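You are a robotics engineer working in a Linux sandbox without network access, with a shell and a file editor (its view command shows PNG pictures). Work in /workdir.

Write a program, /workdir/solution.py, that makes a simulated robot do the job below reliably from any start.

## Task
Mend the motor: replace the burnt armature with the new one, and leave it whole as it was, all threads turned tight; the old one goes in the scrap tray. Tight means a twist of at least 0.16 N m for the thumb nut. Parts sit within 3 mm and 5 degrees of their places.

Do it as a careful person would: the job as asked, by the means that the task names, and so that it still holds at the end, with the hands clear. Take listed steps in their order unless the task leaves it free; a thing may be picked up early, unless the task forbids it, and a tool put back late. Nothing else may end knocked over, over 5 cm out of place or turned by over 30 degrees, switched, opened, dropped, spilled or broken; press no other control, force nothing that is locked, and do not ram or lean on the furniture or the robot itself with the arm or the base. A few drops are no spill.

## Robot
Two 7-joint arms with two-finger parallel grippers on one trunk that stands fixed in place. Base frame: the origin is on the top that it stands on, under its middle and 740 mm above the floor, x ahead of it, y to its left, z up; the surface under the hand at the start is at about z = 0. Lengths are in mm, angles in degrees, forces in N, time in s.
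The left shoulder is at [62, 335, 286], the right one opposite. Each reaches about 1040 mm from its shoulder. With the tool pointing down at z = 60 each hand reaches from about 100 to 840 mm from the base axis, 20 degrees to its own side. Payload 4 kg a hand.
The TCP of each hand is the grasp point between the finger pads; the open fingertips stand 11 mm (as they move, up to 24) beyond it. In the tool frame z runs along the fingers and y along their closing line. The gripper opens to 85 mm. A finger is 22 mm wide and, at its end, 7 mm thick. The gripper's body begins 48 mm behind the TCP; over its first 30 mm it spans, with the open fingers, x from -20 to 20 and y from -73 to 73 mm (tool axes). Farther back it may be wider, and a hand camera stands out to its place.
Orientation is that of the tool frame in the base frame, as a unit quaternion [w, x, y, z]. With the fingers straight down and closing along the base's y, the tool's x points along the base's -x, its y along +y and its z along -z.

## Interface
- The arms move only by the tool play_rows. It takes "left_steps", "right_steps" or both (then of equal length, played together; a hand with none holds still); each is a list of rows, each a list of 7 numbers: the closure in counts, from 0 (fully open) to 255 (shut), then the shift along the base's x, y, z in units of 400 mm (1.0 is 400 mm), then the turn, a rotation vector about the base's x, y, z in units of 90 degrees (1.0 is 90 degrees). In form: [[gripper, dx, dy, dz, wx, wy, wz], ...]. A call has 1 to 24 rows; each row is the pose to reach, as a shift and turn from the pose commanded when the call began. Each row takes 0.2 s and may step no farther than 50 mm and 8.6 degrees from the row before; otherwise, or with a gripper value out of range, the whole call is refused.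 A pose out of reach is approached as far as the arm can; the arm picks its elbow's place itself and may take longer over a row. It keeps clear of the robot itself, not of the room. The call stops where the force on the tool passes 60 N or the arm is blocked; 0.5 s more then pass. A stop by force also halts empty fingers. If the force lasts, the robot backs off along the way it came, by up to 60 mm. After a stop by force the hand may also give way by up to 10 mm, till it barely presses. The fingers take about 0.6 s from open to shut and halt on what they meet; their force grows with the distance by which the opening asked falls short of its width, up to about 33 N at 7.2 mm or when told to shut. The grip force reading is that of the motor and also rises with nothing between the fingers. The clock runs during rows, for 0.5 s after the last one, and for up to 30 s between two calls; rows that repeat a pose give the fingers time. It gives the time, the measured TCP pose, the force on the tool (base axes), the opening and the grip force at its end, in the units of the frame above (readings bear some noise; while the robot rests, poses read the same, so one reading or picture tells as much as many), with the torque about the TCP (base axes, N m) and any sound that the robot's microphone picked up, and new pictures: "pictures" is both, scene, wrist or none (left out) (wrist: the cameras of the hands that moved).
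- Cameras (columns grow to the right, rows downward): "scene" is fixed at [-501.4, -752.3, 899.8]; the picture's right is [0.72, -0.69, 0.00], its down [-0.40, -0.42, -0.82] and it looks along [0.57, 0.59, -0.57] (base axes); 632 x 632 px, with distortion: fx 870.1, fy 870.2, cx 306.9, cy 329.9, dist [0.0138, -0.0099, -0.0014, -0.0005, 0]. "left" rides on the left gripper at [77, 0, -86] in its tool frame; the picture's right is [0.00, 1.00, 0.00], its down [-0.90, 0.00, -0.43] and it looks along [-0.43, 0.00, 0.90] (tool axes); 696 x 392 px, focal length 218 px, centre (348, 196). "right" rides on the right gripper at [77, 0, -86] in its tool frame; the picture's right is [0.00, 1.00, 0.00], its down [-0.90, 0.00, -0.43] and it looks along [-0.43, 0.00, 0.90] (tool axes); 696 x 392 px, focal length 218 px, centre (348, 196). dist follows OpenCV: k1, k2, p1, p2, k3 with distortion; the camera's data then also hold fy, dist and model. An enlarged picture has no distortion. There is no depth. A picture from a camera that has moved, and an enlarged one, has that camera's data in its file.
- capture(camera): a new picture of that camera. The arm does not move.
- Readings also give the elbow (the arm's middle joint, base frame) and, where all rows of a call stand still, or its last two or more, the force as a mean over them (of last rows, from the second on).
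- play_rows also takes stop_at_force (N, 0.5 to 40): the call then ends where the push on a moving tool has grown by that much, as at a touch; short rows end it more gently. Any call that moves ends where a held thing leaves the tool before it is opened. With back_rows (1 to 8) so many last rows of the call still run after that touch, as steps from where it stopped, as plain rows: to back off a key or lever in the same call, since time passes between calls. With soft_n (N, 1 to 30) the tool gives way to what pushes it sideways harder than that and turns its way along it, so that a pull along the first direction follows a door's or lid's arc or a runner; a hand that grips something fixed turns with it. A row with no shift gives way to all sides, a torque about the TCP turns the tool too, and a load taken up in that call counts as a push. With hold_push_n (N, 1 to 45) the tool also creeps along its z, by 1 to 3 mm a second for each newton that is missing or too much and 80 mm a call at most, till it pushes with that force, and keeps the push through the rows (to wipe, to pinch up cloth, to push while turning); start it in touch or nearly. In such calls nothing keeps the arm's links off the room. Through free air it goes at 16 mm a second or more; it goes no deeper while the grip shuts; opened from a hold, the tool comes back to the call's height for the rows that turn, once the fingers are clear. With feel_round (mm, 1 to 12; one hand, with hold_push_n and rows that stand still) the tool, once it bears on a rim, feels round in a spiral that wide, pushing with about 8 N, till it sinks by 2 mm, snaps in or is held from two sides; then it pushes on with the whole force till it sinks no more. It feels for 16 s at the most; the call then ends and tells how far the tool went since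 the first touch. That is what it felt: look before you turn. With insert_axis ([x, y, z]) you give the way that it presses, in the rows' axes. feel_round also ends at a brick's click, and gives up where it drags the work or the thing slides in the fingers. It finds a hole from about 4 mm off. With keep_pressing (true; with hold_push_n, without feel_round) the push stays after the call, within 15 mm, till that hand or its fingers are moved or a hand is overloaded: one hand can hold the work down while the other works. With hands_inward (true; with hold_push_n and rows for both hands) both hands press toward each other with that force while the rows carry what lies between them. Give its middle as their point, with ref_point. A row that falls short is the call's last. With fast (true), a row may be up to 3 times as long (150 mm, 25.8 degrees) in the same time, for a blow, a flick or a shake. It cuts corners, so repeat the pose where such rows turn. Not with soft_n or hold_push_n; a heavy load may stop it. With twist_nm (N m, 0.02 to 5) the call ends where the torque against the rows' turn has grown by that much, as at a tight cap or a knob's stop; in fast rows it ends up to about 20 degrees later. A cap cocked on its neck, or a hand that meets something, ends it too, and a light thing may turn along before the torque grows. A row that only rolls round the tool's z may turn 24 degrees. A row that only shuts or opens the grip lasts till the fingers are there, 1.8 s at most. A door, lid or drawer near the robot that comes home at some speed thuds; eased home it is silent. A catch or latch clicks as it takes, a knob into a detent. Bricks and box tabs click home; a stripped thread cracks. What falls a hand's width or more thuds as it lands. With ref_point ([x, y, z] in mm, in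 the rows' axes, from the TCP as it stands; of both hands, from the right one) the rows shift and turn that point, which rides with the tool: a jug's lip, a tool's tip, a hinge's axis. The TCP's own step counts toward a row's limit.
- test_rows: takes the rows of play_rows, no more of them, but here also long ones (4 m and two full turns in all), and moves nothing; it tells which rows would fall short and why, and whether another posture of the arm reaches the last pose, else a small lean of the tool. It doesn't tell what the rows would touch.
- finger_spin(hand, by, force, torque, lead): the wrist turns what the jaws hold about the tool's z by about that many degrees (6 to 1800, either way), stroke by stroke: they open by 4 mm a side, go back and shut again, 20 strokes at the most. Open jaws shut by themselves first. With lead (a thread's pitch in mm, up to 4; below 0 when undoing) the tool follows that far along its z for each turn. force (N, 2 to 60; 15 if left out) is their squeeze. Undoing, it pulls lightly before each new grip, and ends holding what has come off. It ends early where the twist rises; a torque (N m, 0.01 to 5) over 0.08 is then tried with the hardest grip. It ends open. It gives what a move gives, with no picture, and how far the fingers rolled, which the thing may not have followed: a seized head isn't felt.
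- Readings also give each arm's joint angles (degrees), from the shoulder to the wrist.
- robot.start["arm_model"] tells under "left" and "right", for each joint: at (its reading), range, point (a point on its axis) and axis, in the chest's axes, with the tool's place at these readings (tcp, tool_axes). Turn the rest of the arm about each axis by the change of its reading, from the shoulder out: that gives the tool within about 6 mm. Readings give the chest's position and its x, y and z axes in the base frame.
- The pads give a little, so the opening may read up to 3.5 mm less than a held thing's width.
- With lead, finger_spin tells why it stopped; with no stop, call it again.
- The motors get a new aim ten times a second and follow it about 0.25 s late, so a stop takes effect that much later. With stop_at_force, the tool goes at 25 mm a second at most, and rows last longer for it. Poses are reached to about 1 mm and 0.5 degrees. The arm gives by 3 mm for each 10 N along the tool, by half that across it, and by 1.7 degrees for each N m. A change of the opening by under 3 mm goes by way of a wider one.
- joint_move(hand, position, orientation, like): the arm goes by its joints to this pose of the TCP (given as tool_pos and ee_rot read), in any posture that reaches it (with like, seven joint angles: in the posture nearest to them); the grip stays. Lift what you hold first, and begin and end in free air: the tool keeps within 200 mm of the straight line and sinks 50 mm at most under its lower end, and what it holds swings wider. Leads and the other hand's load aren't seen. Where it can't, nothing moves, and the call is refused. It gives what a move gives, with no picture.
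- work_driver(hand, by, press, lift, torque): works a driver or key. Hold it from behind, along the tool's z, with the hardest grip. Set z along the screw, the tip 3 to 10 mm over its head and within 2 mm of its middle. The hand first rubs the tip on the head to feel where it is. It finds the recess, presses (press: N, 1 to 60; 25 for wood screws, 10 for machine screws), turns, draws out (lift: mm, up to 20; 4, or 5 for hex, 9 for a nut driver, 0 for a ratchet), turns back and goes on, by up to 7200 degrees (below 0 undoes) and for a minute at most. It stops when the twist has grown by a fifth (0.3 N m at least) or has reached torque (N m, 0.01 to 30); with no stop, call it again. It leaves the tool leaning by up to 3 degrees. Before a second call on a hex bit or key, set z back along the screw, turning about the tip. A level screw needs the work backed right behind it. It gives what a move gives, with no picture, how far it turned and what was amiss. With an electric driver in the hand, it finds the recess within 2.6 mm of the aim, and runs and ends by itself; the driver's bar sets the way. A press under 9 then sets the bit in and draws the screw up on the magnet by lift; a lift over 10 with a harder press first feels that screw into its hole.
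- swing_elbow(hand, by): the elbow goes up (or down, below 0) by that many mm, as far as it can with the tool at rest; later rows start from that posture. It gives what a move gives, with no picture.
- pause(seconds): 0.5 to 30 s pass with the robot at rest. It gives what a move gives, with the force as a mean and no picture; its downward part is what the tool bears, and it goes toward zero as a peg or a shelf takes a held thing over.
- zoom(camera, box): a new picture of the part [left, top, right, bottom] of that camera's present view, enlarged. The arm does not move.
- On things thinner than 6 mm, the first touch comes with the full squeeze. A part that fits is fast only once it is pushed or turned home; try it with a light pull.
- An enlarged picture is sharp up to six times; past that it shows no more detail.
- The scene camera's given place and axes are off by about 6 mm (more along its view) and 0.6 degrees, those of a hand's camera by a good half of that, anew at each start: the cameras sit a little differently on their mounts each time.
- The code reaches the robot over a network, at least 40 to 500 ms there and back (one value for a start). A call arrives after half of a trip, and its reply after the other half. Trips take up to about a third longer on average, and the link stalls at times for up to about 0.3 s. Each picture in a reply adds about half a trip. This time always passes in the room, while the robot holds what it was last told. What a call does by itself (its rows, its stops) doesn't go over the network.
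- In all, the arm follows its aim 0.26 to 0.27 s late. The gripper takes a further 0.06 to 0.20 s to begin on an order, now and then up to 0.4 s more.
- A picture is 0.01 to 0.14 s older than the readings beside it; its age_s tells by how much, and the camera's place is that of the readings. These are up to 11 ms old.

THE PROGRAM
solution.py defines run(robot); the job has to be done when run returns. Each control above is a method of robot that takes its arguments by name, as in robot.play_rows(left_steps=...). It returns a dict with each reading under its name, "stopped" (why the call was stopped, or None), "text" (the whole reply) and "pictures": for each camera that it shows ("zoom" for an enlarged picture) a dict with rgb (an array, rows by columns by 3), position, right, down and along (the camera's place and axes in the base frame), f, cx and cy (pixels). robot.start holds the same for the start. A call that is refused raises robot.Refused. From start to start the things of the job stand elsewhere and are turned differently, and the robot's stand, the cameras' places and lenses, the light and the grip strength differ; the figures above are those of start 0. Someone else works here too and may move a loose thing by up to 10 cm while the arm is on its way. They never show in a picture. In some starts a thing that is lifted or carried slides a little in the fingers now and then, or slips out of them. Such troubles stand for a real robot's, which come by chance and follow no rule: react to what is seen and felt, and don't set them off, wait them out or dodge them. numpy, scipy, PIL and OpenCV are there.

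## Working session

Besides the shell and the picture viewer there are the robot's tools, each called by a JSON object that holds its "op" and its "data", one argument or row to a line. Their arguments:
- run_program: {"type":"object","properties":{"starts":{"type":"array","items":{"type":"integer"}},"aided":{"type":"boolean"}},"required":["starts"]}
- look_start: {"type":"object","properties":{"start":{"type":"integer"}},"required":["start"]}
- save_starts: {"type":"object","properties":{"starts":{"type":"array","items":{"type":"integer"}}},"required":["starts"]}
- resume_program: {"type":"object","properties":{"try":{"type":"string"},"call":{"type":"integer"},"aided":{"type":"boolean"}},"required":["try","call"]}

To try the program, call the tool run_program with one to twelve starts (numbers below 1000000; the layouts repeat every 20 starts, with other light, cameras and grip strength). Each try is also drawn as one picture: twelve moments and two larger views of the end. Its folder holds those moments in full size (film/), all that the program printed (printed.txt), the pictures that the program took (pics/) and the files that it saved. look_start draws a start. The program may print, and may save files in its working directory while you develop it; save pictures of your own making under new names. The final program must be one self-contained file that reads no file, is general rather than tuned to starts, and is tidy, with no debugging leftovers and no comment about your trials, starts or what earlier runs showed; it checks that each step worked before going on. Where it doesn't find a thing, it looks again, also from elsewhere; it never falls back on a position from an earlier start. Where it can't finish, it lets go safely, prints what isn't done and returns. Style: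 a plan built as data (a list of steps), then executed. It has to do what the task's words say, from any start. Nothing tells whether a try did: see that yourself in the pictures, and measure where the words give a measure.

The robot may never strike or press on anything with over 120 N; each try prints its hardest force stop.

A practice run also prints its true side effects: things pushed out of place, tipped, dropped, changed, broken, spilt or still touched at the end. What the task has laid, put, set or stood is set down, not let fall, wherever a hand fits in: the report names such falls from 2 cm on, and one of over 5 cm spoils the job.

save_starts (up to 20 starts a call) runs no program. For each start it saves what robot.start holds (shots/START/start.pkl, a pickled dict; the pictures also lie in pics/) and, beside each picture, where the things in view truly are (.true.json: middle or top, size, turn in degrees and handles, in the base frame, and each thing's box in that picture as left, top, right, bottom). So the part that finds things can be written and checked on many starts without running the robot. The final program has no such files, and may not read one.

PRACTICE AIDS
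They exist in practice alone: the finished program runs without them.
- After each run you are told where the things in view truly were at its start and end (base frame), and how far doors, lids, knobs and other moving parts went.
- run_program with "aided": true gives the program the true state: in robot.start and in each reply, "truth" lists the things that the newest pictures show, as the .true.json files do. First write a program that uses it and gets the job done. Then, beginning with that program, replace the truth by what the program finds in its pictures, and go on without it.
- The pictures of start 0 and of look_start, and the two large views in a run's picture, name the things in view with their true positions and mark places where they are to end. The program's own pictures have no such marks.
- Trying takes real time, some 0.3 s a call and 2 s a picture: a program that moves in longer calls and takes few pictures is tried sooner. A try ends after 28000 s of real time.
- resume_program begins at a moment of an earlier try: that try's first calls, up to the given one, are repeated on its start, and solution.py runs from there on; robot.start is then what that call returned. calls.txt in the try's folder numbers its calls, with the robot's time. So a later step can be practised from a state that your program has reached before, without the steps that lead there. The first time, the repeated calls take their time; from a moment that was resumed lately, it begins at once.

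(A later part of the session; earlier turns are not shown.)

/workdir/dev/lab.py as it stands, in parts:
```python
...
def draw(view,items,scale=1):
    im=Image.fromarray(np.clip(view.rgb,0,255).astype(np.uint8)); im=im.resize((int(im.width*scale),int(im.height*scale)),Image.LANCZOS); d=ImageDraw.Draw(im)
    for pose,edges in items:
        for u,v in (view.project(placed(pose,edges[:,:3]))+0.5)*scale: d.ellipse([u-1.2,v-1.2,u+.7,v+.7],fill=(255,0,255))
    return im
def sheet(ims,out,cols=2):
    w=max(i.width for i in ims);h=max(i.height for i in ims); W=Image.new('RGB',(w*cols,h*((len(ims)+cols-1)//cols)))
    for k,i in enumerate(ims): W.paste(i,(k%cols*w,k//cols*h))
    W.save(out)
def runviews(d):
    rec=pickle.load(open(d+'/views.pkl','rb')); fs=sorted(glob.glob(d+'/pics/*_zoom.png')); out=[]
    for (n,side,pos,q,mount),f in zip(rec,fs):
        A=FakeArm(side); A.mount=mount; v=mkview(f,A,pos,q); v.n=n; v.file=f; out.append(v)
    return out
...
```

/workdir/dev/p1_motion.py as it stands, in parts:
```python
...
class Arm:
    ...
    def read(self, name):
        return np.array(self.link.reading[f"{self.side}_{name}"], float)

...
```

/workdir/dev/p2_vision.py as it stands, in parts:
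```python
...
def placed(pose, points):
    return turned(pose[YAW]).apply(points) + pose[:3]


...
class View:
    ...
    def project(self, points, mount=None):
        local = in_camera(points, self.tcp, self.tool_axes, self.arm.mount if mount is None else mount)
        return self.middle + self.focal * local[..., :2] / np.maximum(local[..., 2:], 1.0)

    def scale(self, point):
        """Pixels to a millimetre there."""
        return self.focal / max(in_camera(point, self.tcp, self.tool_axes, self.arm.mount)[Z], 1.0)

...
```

```bash
cd /workdir && sed -n 421,900p dev/p3_job.py
```

```text
        if abs(arm.gap - part.kind.width) > 3:
            raise Setback(f"the fingers closed to {arm.gap:.0f} mm on the {part.name}")
        if not self.lift(arm, part, 15.0):
            raise Setback(f"the {part.name} sticks in the motor")
        return arm

    def lift(self, arm, part, pull):
        """Lifts the part that the fingers have shut on, unless the motor holds it with more than pull."""
        start, in_motor = arm.aim, not part.on_bench
        part.holder, part.in_hand, part.below = arm, wrap(part.pose[YAW] - arm.heading), arm.pos[Z] - part.pose[Z]
        if in_motor and arm.feel(part.kind.entry + part.below + 6, pull, pull / 4):
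            part.holder = None
            arm.go(start, 2)
            return False
        arm.rise(part.carry_z)
        self.check_hold(part)
        return True

    def check_hold(self, part):
        if part.holder.gap < part.kind.width - 5:
            raise Setback(f"the {part.name} has slipped out of the fingers")

    def carry(self, part, point, heading, lean=0.0):
        part.holder.travel(point, heading, lean)
        self.check_hold(part)

    def let_go(self, arm, part, pose):
        arm.grip(part.kind.width + 12)
        part.holder, part.pose = None, pose

    def set_down(self, part, spot):
        """Lowers a part from over the spot till it rests there, and lets go."""
        arm = part.holder
        arm.go(spot + (part.below + 20) * UP)
        self.check_hold(part)
        if not arm.feel(spot[Z] + part.below - 8, 3.0) or arm.pos[Z] > spot[Z] + part.below + 16:
            raise Setback(f"the {part.name} did not come to rest")
        self.let_go(arm, part, pose_at(at_height(arm.pos, spot[Z]), arm.heading + part.in_hand))
        arm.rise(HOVER)

    def lay_aside(self, part, lean=0.0):
        """Sets a part down on bare mat, where a hand with this lean has room."""
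        if part.on_bench:
            return
        arm = self.take(part)
        for _ in range(5):
            spot = self.bench.free_spot(arm, part)
            heading = self.roomy_heading(arm, part, spot, arm.azimuth(spot) + SIDEWAYS, lean)
            self.carry(part, at_height(spot - 50 * level(heading), part.carry_z), heading)
            if arm.look(spot, 100).shows_mat(grid(spot, (30, 30), 3, 0)).mean() > 0.95:
                self.carry(part, at_height(spot, part.carry_z), heading)
                return self.set_down(part, spot)
            self.bench.heights[self.bench.within(spot, 45)] = 120
        raise Setback("no bare place was found")

    def stand_up(self, part):
        """Takes a fallen armature with the hand leaning one way, and stands it with the hand leaning the other."""
        arm, lean, beyond = self.take(part), 45.0, [0, 0, LYING.grip_z - CORE_RADIUS]
        self.lay_aside(part, lean)
        self.sight(arm, part, 12)
        foot, turn = part.pose[:3], tool_turn(part.pose[YAW], lean)
        point = foot + CORE_RADIUS * UP - turn.apply(beyond)
        arm.go(at_height(point, HOVER), turn=turn)
        arm.go(point + 30 * UP)
        if arm.feel(point[Z], 6.0, 4.0):
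            raise Setback(f"the hand met something at the {part.name}")
        arm.grip(0)
        part.lost = True
        arm.rise(HOVER)
        arm.travel(at_height(foot, HOVER), self.roomy_heading(arm, part, foot, arm.azimuth(foot) + SIDEWAYS, -lean), -lean)
        arm.go(foot + (CORE_MIDDLE + 30) * UP)
        if arm.gap < LYING.width - 5 or not arm.feel(foot[Z] + CORE_MIDDLE, 3.0):
            raise Setback(f"the {part.name} did not come to stand")
        self.let_go(arm, part, pose_at(at_height(arm.pos + arm.turn.apply(beyond), foot[Z])))
        part.kind, part.lost = ARMATURE, False
        arm.withdraw(70)

    def seat(self, part):
        """Puts a part into its place in the motor; a nut comes to rest on the start of its thread."""
        if part.kind is LYING:
            self.stand_up(part)
        elif part.holder:
            self.lay_aside(part)
        arm = self.take(part)
        kind = part.kind
        goal = pose_at(at_height(part.home, NUT_LOOSE if kind is NUT else part.home[Z]), part.home[YAW])
        heading = arm.azimuth(goal) if kind is NUT else goal[YAW] - (part.in_hand if kind.period else 0)
        if abs(arm.roll(goal, heading)) > (ROLL_RANGE if kind.period else 90):
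            heading += 180
        self.carry(part, at_height(goal, part.carry_z), heading)
        held, part.pose = self.sight_in_hand(part), goal
        twist = turned(wrap(goal[YAW] - held[YAW], kind.period) if kind.period else 0)
        point = goal[:3] - twist.apply(held[:3] - arm.pos)
        arm.go(at_height(point, arm.aim[Z]), turn=twist * arm.aim_turn)
        arm.align(point, 1.5)
        if not arm.feel(kind.entry + part.below + 4, 4.0, 4.0):
            arm.align(point)
            arm.feel(point[Z] - 5, kind.push, 1.5 if kind is NUT else 3.0)
        if arm.pos[Z] > point[Z] + 2.5:
            arm.play([(arm.opening, arm.aim, arm.aim_turn)] * 2, hold_push_n=8.0, feel_round=4.0)
        self.check_hold(part)
        if arm.pos[Z] > point[Z] + 2.5:
            raise Setback(f"the {part.name} did not go down to its seat")
        self.let_go(arm, part, goal)
        arm.rise(HOVER, 10)
        self.check_seat(arm, part)

    # The nuts

    def come_to_nut(self, nut, roll):
        """Brings the open fingers round a nut that is on its stud."""
        arm = self.use(self.right)
        arm.rise(HOVER)
        arm.opening = NUT_OPENING
        arm.travel(at_height(nut.home, HOVER), arm.azimuth(nut.home) + roll)
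        self.sight(arm, nut, 5)
        arm.align(nut.home[:3], 1.5)
        if arm.feel(nut.pose[Z] + NUT.grip_z, 6.0, 4.0):
            raise Setback(f"the fingers met something at the {nut.name}")
        arm.align(nut.home[:3])
        return arm

    def regrip(self, arm, nut, roll):
        """Opens the fingers, turns the wrist to roll and grips the nut anew."""
        rows = [(NUT_OPENING, arm.aim, arm.aim_turn), *arm.rolling(NUT_OPENING, roll)]
        if arm.play([*rows, (0, *rows[-1][1:])]) or abs(arm.gap - NUT.width) > 3:
            raise Setback(f"the fingers did not get hold of the {nut.name}")

    def unscrew(self, nut):
        """Turns a nut off its thread, and lifts it off the stud."""
        if nut.holder or nut.on_bench:
            return
        arm = self.come_to_nut(nut, -STROKE)
        for _ in range(15):
            self.regrip(arm, nut, -STROKE)
            rise = min(STROKE_LEAD, NUT_LOOSE - nut.pose[Z])
            if arm.play(arm.rolling(0, STROKE, rise)):
                raise Setback(f"the {nut.name} would not turn")
            nut.pose = pose_at(at_height(nut.home, nut.pose[Z] + rise))
            if nut.pose[Z] > NUT_LOOSE - 1 and self.lift(arm, nut, 6.0):
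                return
        raise Setback(f"the {nut.name} did not come off")

    def run_down(self, nut):
        """Turns a nut down its stud till it bears on the bracket."""
        arm = self.come_to_nut(nut, STROKE)
        for _ in range(14):
            self.regrip(arm, nut, STROKE)
            sink = min(STROKE_LEAD, nut.pose[Z] - NUT_SEAT)
            if arm.play(arm.rolling(0, -STROKE, -sink), twist_nm=0.15):
                nut.pose = nut.home
                return arm
            nut.pose = pose_at(at_height(nut.home, nut.pose[Z] - sink))
        raise Setback(f"the {nut.name} did not run down")

    def tighten(self, nut):
        """Runs a nut down and turns it on in small steps, reading the twist after each."""
        if nut.holder or nut.on_bench:
            self.seat(nut)
        arm = self.run_down(nut)
        arm.grip(NUT_OPENING)
        arm.align(nut.home[:3], 0.8)
        self.regrip(arm, nut, 60)
        twists = [0.0]
        while np.mean(twists[-2:]) < TIGHT and (len(twists) < 12 or np.mean(twists[-6:]) < 0.19):
            if arm.roll(arm.aim, arm.heading) < -STROKE:
                raise Setback(f"the {nut.name} did not get tight")
            arm.play([(0, arm.aim, turned(-4) * arm.aim_turn)])
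            twists.append(arm.read("torque")[Z])
        arm.grip(NUT_OPENING)
        arm.rise(HOVER)
        self.check_seat(arm, nut)

    # The burnt armature

    def way_into_tray(self, arm, lean):
        """Which way the burnt armature is to point when it lies, and where its tip is to stand."""
        bench, choices = self.bench, []
        obstacles = bench.obstacles(bench.burnt)
        for swing in (0, 180, -12, 12, 168, 192):
            for aside in (0, -8, 8):
                heading = bench.tray[YAW] + swing
                tip = placed(bench.tray, [0, aside, TRAY_FLOOR]) + 62 * level(heading)
                points = [tipping_point(tip, heading, lean, tilt) for tilt in (lean, 55, 88)]
                if all(arm.reaches(point, heading, lean)
                       for point in (*points, at_height(points[0], bench.burnt.carry_z))):
                    cost = sum(crowding(obstacles, point, tool_turn(heading, lean), ARMATURE) for point in points)
                    cost += abs(aside) / 20 + abs(wrap(swing, 180)) / 25 + abs(arm.roll(points[0], heading)) / 200
                    choices.append((cost, heading, tip))
        if not choices:
            raise Setback("the tray is out of reach")
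        return min(choices, key=lambda choice: choice[0])[1:]

    def lay_in_tray(self, part):
        """Stands an armature's tip on the floor of the tray, and lets it lie over in a light grip."""
        arm, lean = self.take(part), 22.0
        heading, tip = self.way_into_tray(arm, lean)
        start = tipping_point(tip, heading, lean, lean)
        self.carry(part, at_height(start, part.carry_z), heading, lean)
        for lift in (55, 18):
            self.check_tray(arm)
            arm.go(start + lift * UP)
        self.check_hold(part)
        self.check_tray(arm)
        if not arm.feel(start[Z] - 10, 2.5, 2.0):
            raise Setback("the floor of the tray was not felt")
        slid = max(arm.pos[Z] - start[Z] - 1, 0)
        arm.grip(LIGHT_GRIP)
        arm.play([(arm.opening, tipping_point(tip, heading, lean, tilt) + slid * UP, arm.aim_turn)
                  for tilt in np.linspace(lean, 86, 24)], stop_at_force=8.0)
        self.let_go(arm, part, pose_at(placed(pose_at(pinch_point(tip, heading, 90), heading),
                                              [PINCH - CORE_MIDDLE, 0, -CORE_RADIUS]), heading))
        part.kind = LYING
        arm.withdraw(50)

    def lift_into_tray(self, part):
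        """Takes an armature that has fallen over to the tray as it lies."""
        arm, tray = self.take(part), self.bench.tray
        heading = self.roomy_heading(arm, part, tray, tray[YAW] + np.array([0, 180]))
        self.carry(part, at_height(tray, part.carry_z), heading)
        self.check_tray(arm)
        self.set_down(part, at_height(tray, TRAY_FLOOR))

    def scrap(self, part):
        """Lays an armature in the tray, and looks whether it lies there."""
        def lies_in_tray():
            return part.kind is LYING and self.bench.in_tray(placed(part.pose, LYING.edges[:, :3])).all()

        if not lies_in_tray():
            (self.lift_into_tray if part.kind is LYING else self.lay_in_tray)(part)
            self.find(part)
        if not lies_in_tray():
            raise Setback(f"the {part.name} does not lie in the tray")

    # The whole

    def back_off(self):
        """Fingers that carry nothing open, and the hands rise clear."""
        for arm in (self.right, self.left):
            part = self.bench.held_by(arm)
            if part and arm.gap < part.kind.width - 5:
                part.holder, part.lost = None, True
            if part and part.holder:
                arm.rise(part.carry_z, 10)
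                continue
            if arm.opening < NUT_OPENING:
                arm.grip(max(arm.gap + 11, NUT_OPENING))
            arm.rise(HOVER, 10)

    def recover(self):
        self.back_off()
        for part in self.bench.parts:
            if part.lost:
                self.find(part)

    def clear(self):
        """Sets down what is still held, and takes the hands away."""
        self.back_off()
        for part in self.bench.parts:
            if part.holder:
                self.lay_aside(part)
        for arm in (self.right, self.left):
            arm.park()

    def plan(self):
        bench = self.bench
        first, second = bench.nuts
        return [
            ("find the motor", self.find_motor),
            ("gauge the left camera", self.gauge, self.left),
            ("gauge the right camera", self.gauge, self.right),
            ("find the new armature", self.find, bench.new),
            ("unscrew the first nut", self.unscrew, first),
            ("lay the first nut aside", self.lay_aside, first),
            ("unscrew the second nut", self.unscrew, second),
            ("lay the second nut aside", self.lay_aside, second),
            ("lay the end bracket aside", self.lay_aside, bench.bracket),
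            ("look at the new armature again", self.find, bench.new),
            ("look over the bench", self.survey),
            ("put the burnt armature in the tray", self.scrap, bench.burnt),
            ("put the new armature in", self.seat, bench.new),
            ("put the end bracket on", self.seat, bench.bracket),
            ("set the first nut on its stud", self.seat, first),
            ("tighten the first nut", self.tighten, first),
            ("set the second nut on its stud", self.seat, second),
            ("tighten the second nut", self.tighten, second),
            ("take the hands away", self.clear),
        ]


def carry_out(robot, name, action, mend):
    """Tries a step till it works, mending in between. Tells whether it did."""
    for attempt in range(ATTEMPTS):
        try:
            if attempt:
                mend()
            action()
            return True
        except (Setback, robot.Refused) as trouble:
            print(f"{name}: {trouble}")
    return False


def run(robot):
    job = Job(robot)
    plan = job.plan()
    for number, (name, step, *arguments) in enumerate(plan):
        if not carry_out(robot, name, partial(step, *arguments), job.recover):
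            carry_out(robot, "let go safely", job.clear, job.back_off)
            print("Not done:", "; ".join(entry[0] for entry in plan[number:]))
            return
    print("The motor is mended.")
```

```bash
cd /workdir && cat dev/hook.py dev/t_slip.py dev/t_carry.py dev/t_drop.py dev/t_stand.py dev/lab.py dev/s.sh /tmp/h.py; ls; ls tries 2>/dev/null | tail -30
```

```text
# ---- dev hook ----
import pickle as _pk, sys as _sys, functools as _ft
_LOG = open("log.txt", "w"); _ST = {"n": 0, "t": 0, "views": [], "truth": {}}
def _log(*a):
    print("%4d %6.1f" % (_ST["n"], _ST["t"]), *a, file=_LOG, flush=True)
def _r(a, k=1): return np.round(np.asarray(a, float), k).tolist()
_call0 = Link.call
_NAMES = ("thumb nut", "end bracket", "burnt armature", "new armature", "scrap tray")
def _call(self, control, **k):
    r = _call0(self, control, **k); _ST["n"] += 1; _ST["t"] = r.get("time", _ST["t"])
    side = k.get("hand") or k.get("camera") or ("left" if "left_steps" in k else "right")
    if control != "zoom":
        g = lambda n: r.get(f"{side}_{n}")
        ex = [l[:170] for l in r["text"].split("\n") if l and not l.startswith(("left_", "right_", "chest", "time", "stopped")) and "allow a turn" not in l]
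        _log("   ", control[:5], side[0], len(k.get(side + "_steps", [])), {a: b for a, b in k.items() if a in ("stop_at_force", "twist_nm", "feel_round", "hold_push_n")} or "", g("tool_pos"), "F", g("contact_force"), "T", g("torque"), "gap", g("finger_gap"), g("gripper_force"), "J", _r(g("joint angles"), 0), (r["stopped"] or "")[:90], ex or "")
    for t in r.get("truth", []) or []:
        if t["name"] in _NAMES and "centre" in t:
            _log("        T", t["name"], t["centre"], t["yaw"], t["tilt"])
    return r
Link.call = _call
_view0 = View.__init__
def _view(self, picture, arm):
    _view0(self, picture, arm)
    _ST["views"].append((_ST["n"], arm.side, arm.pos, arm.turn.as_quat(), arm.mount.copy())); _pk.dump(_ST["views"], open("views.pkl", "wb"))
    _log("    view", len(_ST["views"]) - 1)
View.__init__ = _view
def _wrapf(name):
    f = globals()[name]
    def g(*a, **k):
        r = f(*a, **k)
        if _sys._getframe(1).f_code.co_name not in ("<genexpr>", "fit_mount"): _log("   >", name, [_r(x, 2) for x in r if x is not None])
        return r
    globals()[name] = g
for _n in ("search", "search_heights", "refine", "fit_mount"): _wrapf(_n)
def _wrapm(name):
    f = getattr(Job, name)
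    @_ft.wraps(f)
    def g(self, *a, **k):
        _log("==", name, [getattr(x, "name", getattr(x, "side", "")) for x in a])
        try: return f(self, *a, **k)
        except Exception as e:
            _log("!!", name, repr(e)); raise
    setattr(Job, name, g)
for _n, _f in list(vars(Job).items()):
    if callable(_f) and not isinstance(_f, staticmethod) and _n not in ("__init__", "use", "outlooks", "surveys", "guesses", "plan", "grips", "check_hold", "regrip"): _wrapm(_n)

import random as _rnd
_SL = {"at": None, "done": set(), "rng": None, "what": ""}
_lift0 = Job.lift
def _lift(self, arm, part, pull):
    if _SL["rng"] is None: _SL["rng"] = _rnd.Random(str(self.link.robot.start["left_tool_pos"]))
    key = (part.name, part.pose[Z] > 10)
    if key not in _SL["done"] and _SL["rng"].random() < _P:
        _SL["at"] = _ST["t"] + _SL["rng"].uniform(2.0, 8.0); _SL["what"] = key; _SL["part"] = part
    return _lift0(self, arm, part, pull)
Job.lift = _lift
_P = 0.6
_play0 = Arm.play
def _play(self, poses, **o):
    if _SL["at"] is not None and _SL["part"].holder is not self and _SL["part"].holder is None: _SL["at"] = None
    if _SL["at"] is not None and _SL["part"].holder is self and poses[0][0] == 0:
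        t, before = _ST["t"] + 0.4, self.aim
        for i, (g, p, q) in enumerate(poses[:24]):
            t += max(0.2, np.linalg.norm(p - before) / 25 if "stop_at_force" in o else 0); before = p
            if t > _SL["at"]:
                poses = list(poses) + [poses[-1]] * max(0, i + 5 - len(poses))
                poses = [(_SL["part"].kind.width + 9 if i <= k < i + 3 else g, p, q) for k, (g, p, q) in enumerate(poses)]
                _SL["at"] = None; _SL["done"].add(_SL["what"])
                _log("## SLIP", _SL["what"], _r(p))
                try: return _play0(self, poses, **o)
                finally:
                    self.opening = 0
                    self.link.robot.pause(seconds=1.0)
                    tr = self.link.robot.capture(camera=self.side).get("truth", []) + self.link.robot.capture(camera="scene").get("truth", [])
                    nm = _SL["what"][0].split()[-1] if "nut" in _SL["what"][0] else _SL["what"][0]
                    print("SLIP", _SL["what"], _r(p, 0), sorted({(tuple(int(v) for v in t["centre"]), t["tilt"]) for t in tr if nm in t["name"] and "centre" in t}))
    return _play0(self, poses, **o)
Arm.play = _play

def _cycles(job, robot):
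    b = job.bench; parts = [*b.nuts, b.bracket, b.new]; lifts = 0
    for k in range(9):
        for part in list(parts):
            try:
                t0 = None; start = part.pose.copy()
                arm = job.reach_round(part); arm.grip(0); t0 = _ST["t"]; lifts += 1
                job.lift(arm, part, 15.0)
                job.carry(part, at_height(start + [-30, 50, 0, 0], part.carry_z), arm.heading)
                job.carry(part, at_height(start, part.carry_z), arm.heading)
                job.set_down(part, at_height(start, 0))
            except Setback as e:
                t1 = _ST["t"]; robot.pause(seconds=1.0)
                tr = robot.capture(camera=arm.side).get("truth", []) + robot.capture(camera="scene").get("truth", [])
                nm = "nut" if "nut" in part.name else part.name
                got = sorted({(tuple(int(v) for v in t["centre"]), t["tilt"]) for t in tr if nm in t["name"] and "centre" in t}, key=lambda g: apart(g[0], start))
                print(lifts, part.name, str(e)[-22:], t0 and round(t1 - t0, 1), _r(start[:2], 0), got[:1])
                job.back_off()
                if not got or got[0][1] > 5: parts.remove(part); part.lost = False; part.pose = None; continue
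                try: job.recover()
                except Setback: parts.remove(part); part.lost = False; part.pose = None
    print("lifts", lifts)
_plan0 = Job.plan
def _plan(self):
    p = _plan0(self); i = [e[0] for e in p].index("look at the new armature again")
    return p[:i] + [("cycles", _cycles, self, self.link.robot)]
Job.plan = _plan

def _drop(job, robot, part):
    b = job.bench
    if not carry_out(robot, "take", partial(job.take, part), job.recover): return
    arm = part.holder
    spot = b.free_spot(arm, b.bracket)
    job.carry(part, at_height(spot, part.carry_z), arm.azimuth(spot))
    arm.go(at_height(spot, 125))
    arm.play([(20 if i < 2 else 40, arm.aim + [0, 3 * i, 0], arm.aim_turn) for i in range(1, 4)])
    arm.go(arm.aim + arm.aim_turn.apply([0, 16, 0]), 4)
    part.holder, part.lost = None, True
    job.link.call("pause", seconds=1.5)
    job.recover()
    print("found", part.name, part.kind is LYING, _r(part.pose))
_plan0 = Job.plan
def _plan(self):
    p = _plan0(self); r = self.link.robot
    i = [e[0] for e in p].index("put the burnt armature in the tray")
    p.insert(i + 1, ("drop new", _drop, self, r, self.bench.new))
    p.insert(i, ("drop burnt", _drop, self, r, self.bench.burnt))
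    return p
Job.plan = _plan

def run(robot):
    link = Link(robot); arm = Arm.__new__(Arm); arm.link, arm.side, arm.sign = link, "left", -1
    arm.opening = 26.7; arm.aim, arm.aim_turn = arm.pos, arm.turn
    arm.mount = [v for v in _pk.load(open("/workdir/runs/020_start42/views.pkl", "rb")) if v[1] == "left"][-1][4]
    arm.camera = link.call("capture", camera="left")["pictures"]["left"]
    def tr(tag, look=False):
        if look: arm.look(arm.pos - 30 * UP, 55)
        rep = link.call("capture", camera="left")
        t = [(t["centre"], t["yaw"], t["tilt"]) for t in rep["truth"] if t["name"] == "new armature"]
        if tag: print(tag, len(_ST["views"]) - 1, t, _r(arm.pos), arm.gap, arm.read("gripper_force"))
        return t[0]
    heading = -122.9
    for pinch, squeeze in ((105, 2.5), (105, 3.5), (107, 2.5), (107, 3.5), (103, 2.5), (103, 3.5), (105, 1.8), (105, 5)):
        c, yaw, tilt = tr("")
        if tilt < 80: break
        heading += wrap(yaw + 90 - heading, 180)
        start = at_height(c, 30.5) - (pinch - 59) * level(heading)
        arm.grip(40); arm.go(start, 5, turn=tool_turn(heading)); arm.align(start); arm.grip(26.7)
        arm.grip(22.7 - squeeze); arm.rise(130, 4); tr(f"{pinch} {squeeze}", True)
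        tip = at_height(start + 75 * level(heading), 0)
        arm.go(at_height(tip, 130), 10, turn=tool_turn(heading, 15))
        arm.play([(arm.opening, tipping_point(tip + 22 * level(heading), heading, 15, tilt), arm.aim_turn) for tilt in np.linspace(15, 86, 24)], stop_at_force=10.0)
        arm.grip(40); arm.rise(60)
import json,glob,pickle,sys,os
import numpy as np
from PIL import Image, ImageDraw
src=''.join(open('/workdir/dev/'+f).read() for f in ('p1_motion.py','p2_vision.py','p3_job.py') if os.path.exists('/workdir/dev/'+f))
exec(compile(src,'/workdir/solution.py','exec'),globals())
NOMINAL=np.r_[77,0,-86,Rotation.from_matrix(np.array([[0,1,0],[-0.9026,0,-0.4305],[-0.4305,0,0.9026]]).T).as_rotvec(degrees=True)]
class FakeArm:
    def __init__(s,side='right'): s.side=side; s.mount=NOMINAL.copy()
def mkview(f,arm,pos=None,quat=None):
    p=loadpic(f)
    if pos is None:
        arm.turn=Rotation.from_matrix(np.array([p[k] for k in('right','down','along')]).T)*Rotation.from_rotvec(NOMINAL[3:],degrees=True).inv()
        arm.pos=np.array(p['position'])-arm.turn.apply(NOMINAL[:3])
    else: arm.pos,arm.turn=np.array(pos),Rotation.from_quat(quat)
    return View(p,arm)
def loadpic(f):
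    j=json.load(open(f[:-4]+'.json')); j['rgb']=np.array(Image.open(f).convert('RGB')); return j
def draw(view,items,scale=1):
    im=Image.fromarray(np.clip(view.rgb,0,255).astype(np.uint8)); im=im.resize((int(im.width*scale),int(im.height*scale)),Image.LANCZOS); d=ImageDraw.Draw(im)
    for pose,edges in items:
        for u,v in (view.project(placed(pose,edges[:,:3]))+0.5)*scale: d.ellipse([u-1.2,v-1.2,u+.7,v+.7],fill=(255,0,255))
    return im
def sheet(ims,out,cols=2):
    w=max(i.width for i in ims);h=max(i.height for i in ims); W=Image.new('RGB',(w*cols,h*((len(ims)+cols-1)//cols)))
    for k,i in enumerate(ims): W.paste(i,(k%cols*w,k//cols*h))
    W.save(out)
def runviews(d):
    rec=pickle.load(open(d+'/views.pkl','rb')); fs=sorted(glob.glob(d+'/pics/*_zoom.png')); out=[]
    for (n,side,pos,q,mount),f in zip(rec,fs):
        A=FakeArm(side); A.mount=mount; v=mkview(f,A,pos,q); v.n=n; v.file=f; out.append(v)
    return out
np.set_printoptions(precision=2,suppress=True,linewidth=170)
def truth(s):
    out={}
    for f in sorted(glob.glob(f'/workdir/shots/{s%20}/pics/*.true.json')):
        j=json.load(open(f))
        for t in (j if isinstance(j,list) else j.get('things',j)): out.setdefault(t['name'],t)
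    return out
def scatter(sets,xl,yl,title,S=220):
    im=Image.new('RGB',(S,S),'white'); d=ImageDraw.Draw(im)
    fx=lambda x:(x-xl[0])/(xl[1]-xl[0])*S; fy=lambda y:S-(y-yl[0])/(yl[1]-yl[0])*S
    for g in np.arange(-2,2,.2): d.line([fx(g),0,fx(g),S],fill=(0,0,0) if abs(g)<1e-6 else (215,215,215)); d.line([0,fy(g),S,fy(g)],fill=(0,0,0) if abs(g)<1e-6 else (215,215,215))
    for x,y,c in sets:
        for a,b in zip(x,y):
            if np.isfinite(a+b): d.point((fx(a),fy(b)),fill=c)
    d.text((2,2),title,fill=(0,0,255)); d.rectangle([0,0,S-1,S-1],outline=(0,0,0)); return im
#!/bin/bash
# s.sh run from to truth-regex : compact log
W=220 /workdir/dev/show.sh $1 $2 $3 "$4" | sed -E 's/ J \[[^]]*\]//; s/ T \[[^]]*\]//' | awk '{ if ($0 ~ / T (new|thumb|end|burnt|scrap)/) { k=$5 $6 $7 $8 $9 $10; if (k in seen) next; seen[k]=1 }; print }' | grep -vE "== (take|reach_round|approach|back_off) " | awk '{ if ($0 ~ /!!/) { if (e) next; e=1 } else e=0; print }' | cut -c1-${C:-150}
import sys; sys.path.insert(0,'/workdir/dev')
from lab import *
def cands(run,pt,after):
    out=[]
    for v in runviews('/workdir/runs/'+run):
        if v.n<after: continue
        u=v.project(np.array(pt,float)); h,w=v.rgb.shape[:2]
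        if 30<u[0]<w-30 and 30<u[1]<h-30: out.append((v.scale(np.array(pt,float)),v))
    return [v for s,v in sorted(out,key=lambda t:-t[0])]
def crop(v,pt,r=24,S=300):
    u=v.project(np.array(pt,float))+.5; k=v.scale(np.array(pt,float))*r
    return draw(v,[],1).transform((S,S),Image.EXTENT,(u[0]-k,u[1]-k,u[0]+k,u[1]+k),Image.BICUBIC)
ims=[]
import re
for run,pt,pat in (('027_start66',(257,29,7),r'T thumb nut \[257.0, 29.0, 7.0\] \S+ 180'),('027_start69',(492,131,12),r'T thumb nut \[492')):
    after=min(int(l.split()[0]) for l in open(f'/workdir/runs/{run}/log.txt') if re.search(pat,l))
    c=cands(run,pt,after); print(run,after,[(v.n,round(v.scale(np.array(pt,float)),1)) for v in c[:8]])
    ims+=[crop(v,pt) for v in c[:4]]
sheet(ims,'/tmp/h.png',4)
__pycache__
dev
pics
runs
shots
solution.py
start0
```

```bash
cd /workdir && cat > /tmp/h.py <<'EOF'
import sys,re; sys.path.insert(0,'/workdir/dev')
from lab import *
def cands(run,pt,after):
    out=[]
    for v in runviews('/workdir/runs/'+run):
        if v.n<after: continue
        u=v.project(np.array(pt,float)); h,w=v.rgb.shape[:2]
        if 30<u[0]<w-30 and 30<u[1]<h-30: out.append((v.scale(np.array(pt,float)),v))
    return [v for s,v in sorted(out,key=lambda t:-t[0])]
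def crop(v,pt,r=24,S=300,items=()):
    u=v.project(np.array(pt,float))+.5; k=v.scale(np.array(pt,float))*r
    im=draw(v,[],1).transform((S,S),Image.EXTENT,(u[0]-k,u[1]-k,u[0]+k,u[1]+k),Image.BICUBIC); d=ImageDraw.Draw(im)
    for pose,edges in items:
        for a,b in (v.project(placed(pose,edges[:,:3]))+.5-u+k)*S/(2*k): d.ellipse([a-1,b-1,a+.6,b+.6],fill=(255,0,255))
    d.text((2,2),str(v.n),fill=(255,255,0))
    return im
EOF
cp /tmp/h.py dev/h.py
for r in 026_start60 026_start65 026_start66; do echo $r; grep -E "T end bracket" runs/$r/log.txt | awk '{k=$6 $7 $8 $9 $10; if(!(k in s)){s[k]=1; print}}' | tail -2; done
cat > /tmp/a.py <<'EOF'
exec(open('/workdir/dev/h.py').read())
ims=[]
for run,pt in (('026_start60',(306,-270,7)),('026_start65',(398,82,13)),('026_start66',(332,159,13))):
    L=[l for l in open(f'/workdir/runs/{run}/log.txt') if 'T end bracket [%d'%pt[0] in l or 'T end bracket [%d'%(pt[0]-1) in l]
    after=int(L[0].split()[0]); c=cands(run,pt,after); print(run,after,[(v.n,round(v.scale(np.array(pt,float)),1)) for v in c[:6]])
    ims+=[crop(v,pt,60,380) for v in (c[0],)]
sheet(ims,'/tmp/h.png',3)
EOF
python3 /tmp/a.py
```

```text
026_start60
 284  643.4         T end bracket [308.0, -269.0, 8.0] -76.0 172
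 285  644.6         T end bracket [306.0, -270.0, 7.0] -77.0 180
026_start65
 127  373.7         T end bracket [202.0, 41.0, 169.0] -90.0 0
 128  375.5         T end bracket [398.0, 82.0, 13.0] -8.0 90
026_start66
 141  401.5         T end bracket [336.0, 160.0, 7.0] -123.0 0
 248  567.5         T end bracket [332.0, 159.0, 13.0] -124.0 90
026_start60 285 [(335, np.float64(2.9)), (396, np.float64(2.9)), (435, np.float64(2.9)), (311, np.float64(2.9)), (385, np.float64(2.9)), (424, np.float64(2.9))]
026_start65 128 [(255, np.float64(2.9)), (181, np.float64(2.9)), (158, np.float64(2.9)), (195, np.float64(2.9)), (218, np.float64(2.9)), (233, np.float64(2.9))]
026_start66 248 [(292, np.float64(2.8)), (332, np.float64(2.8)), (371, np.float64(2.8)), (408, np.float64(2.8)), (253, np.float64(2.8)), (320, np.float64(1.0))]
```

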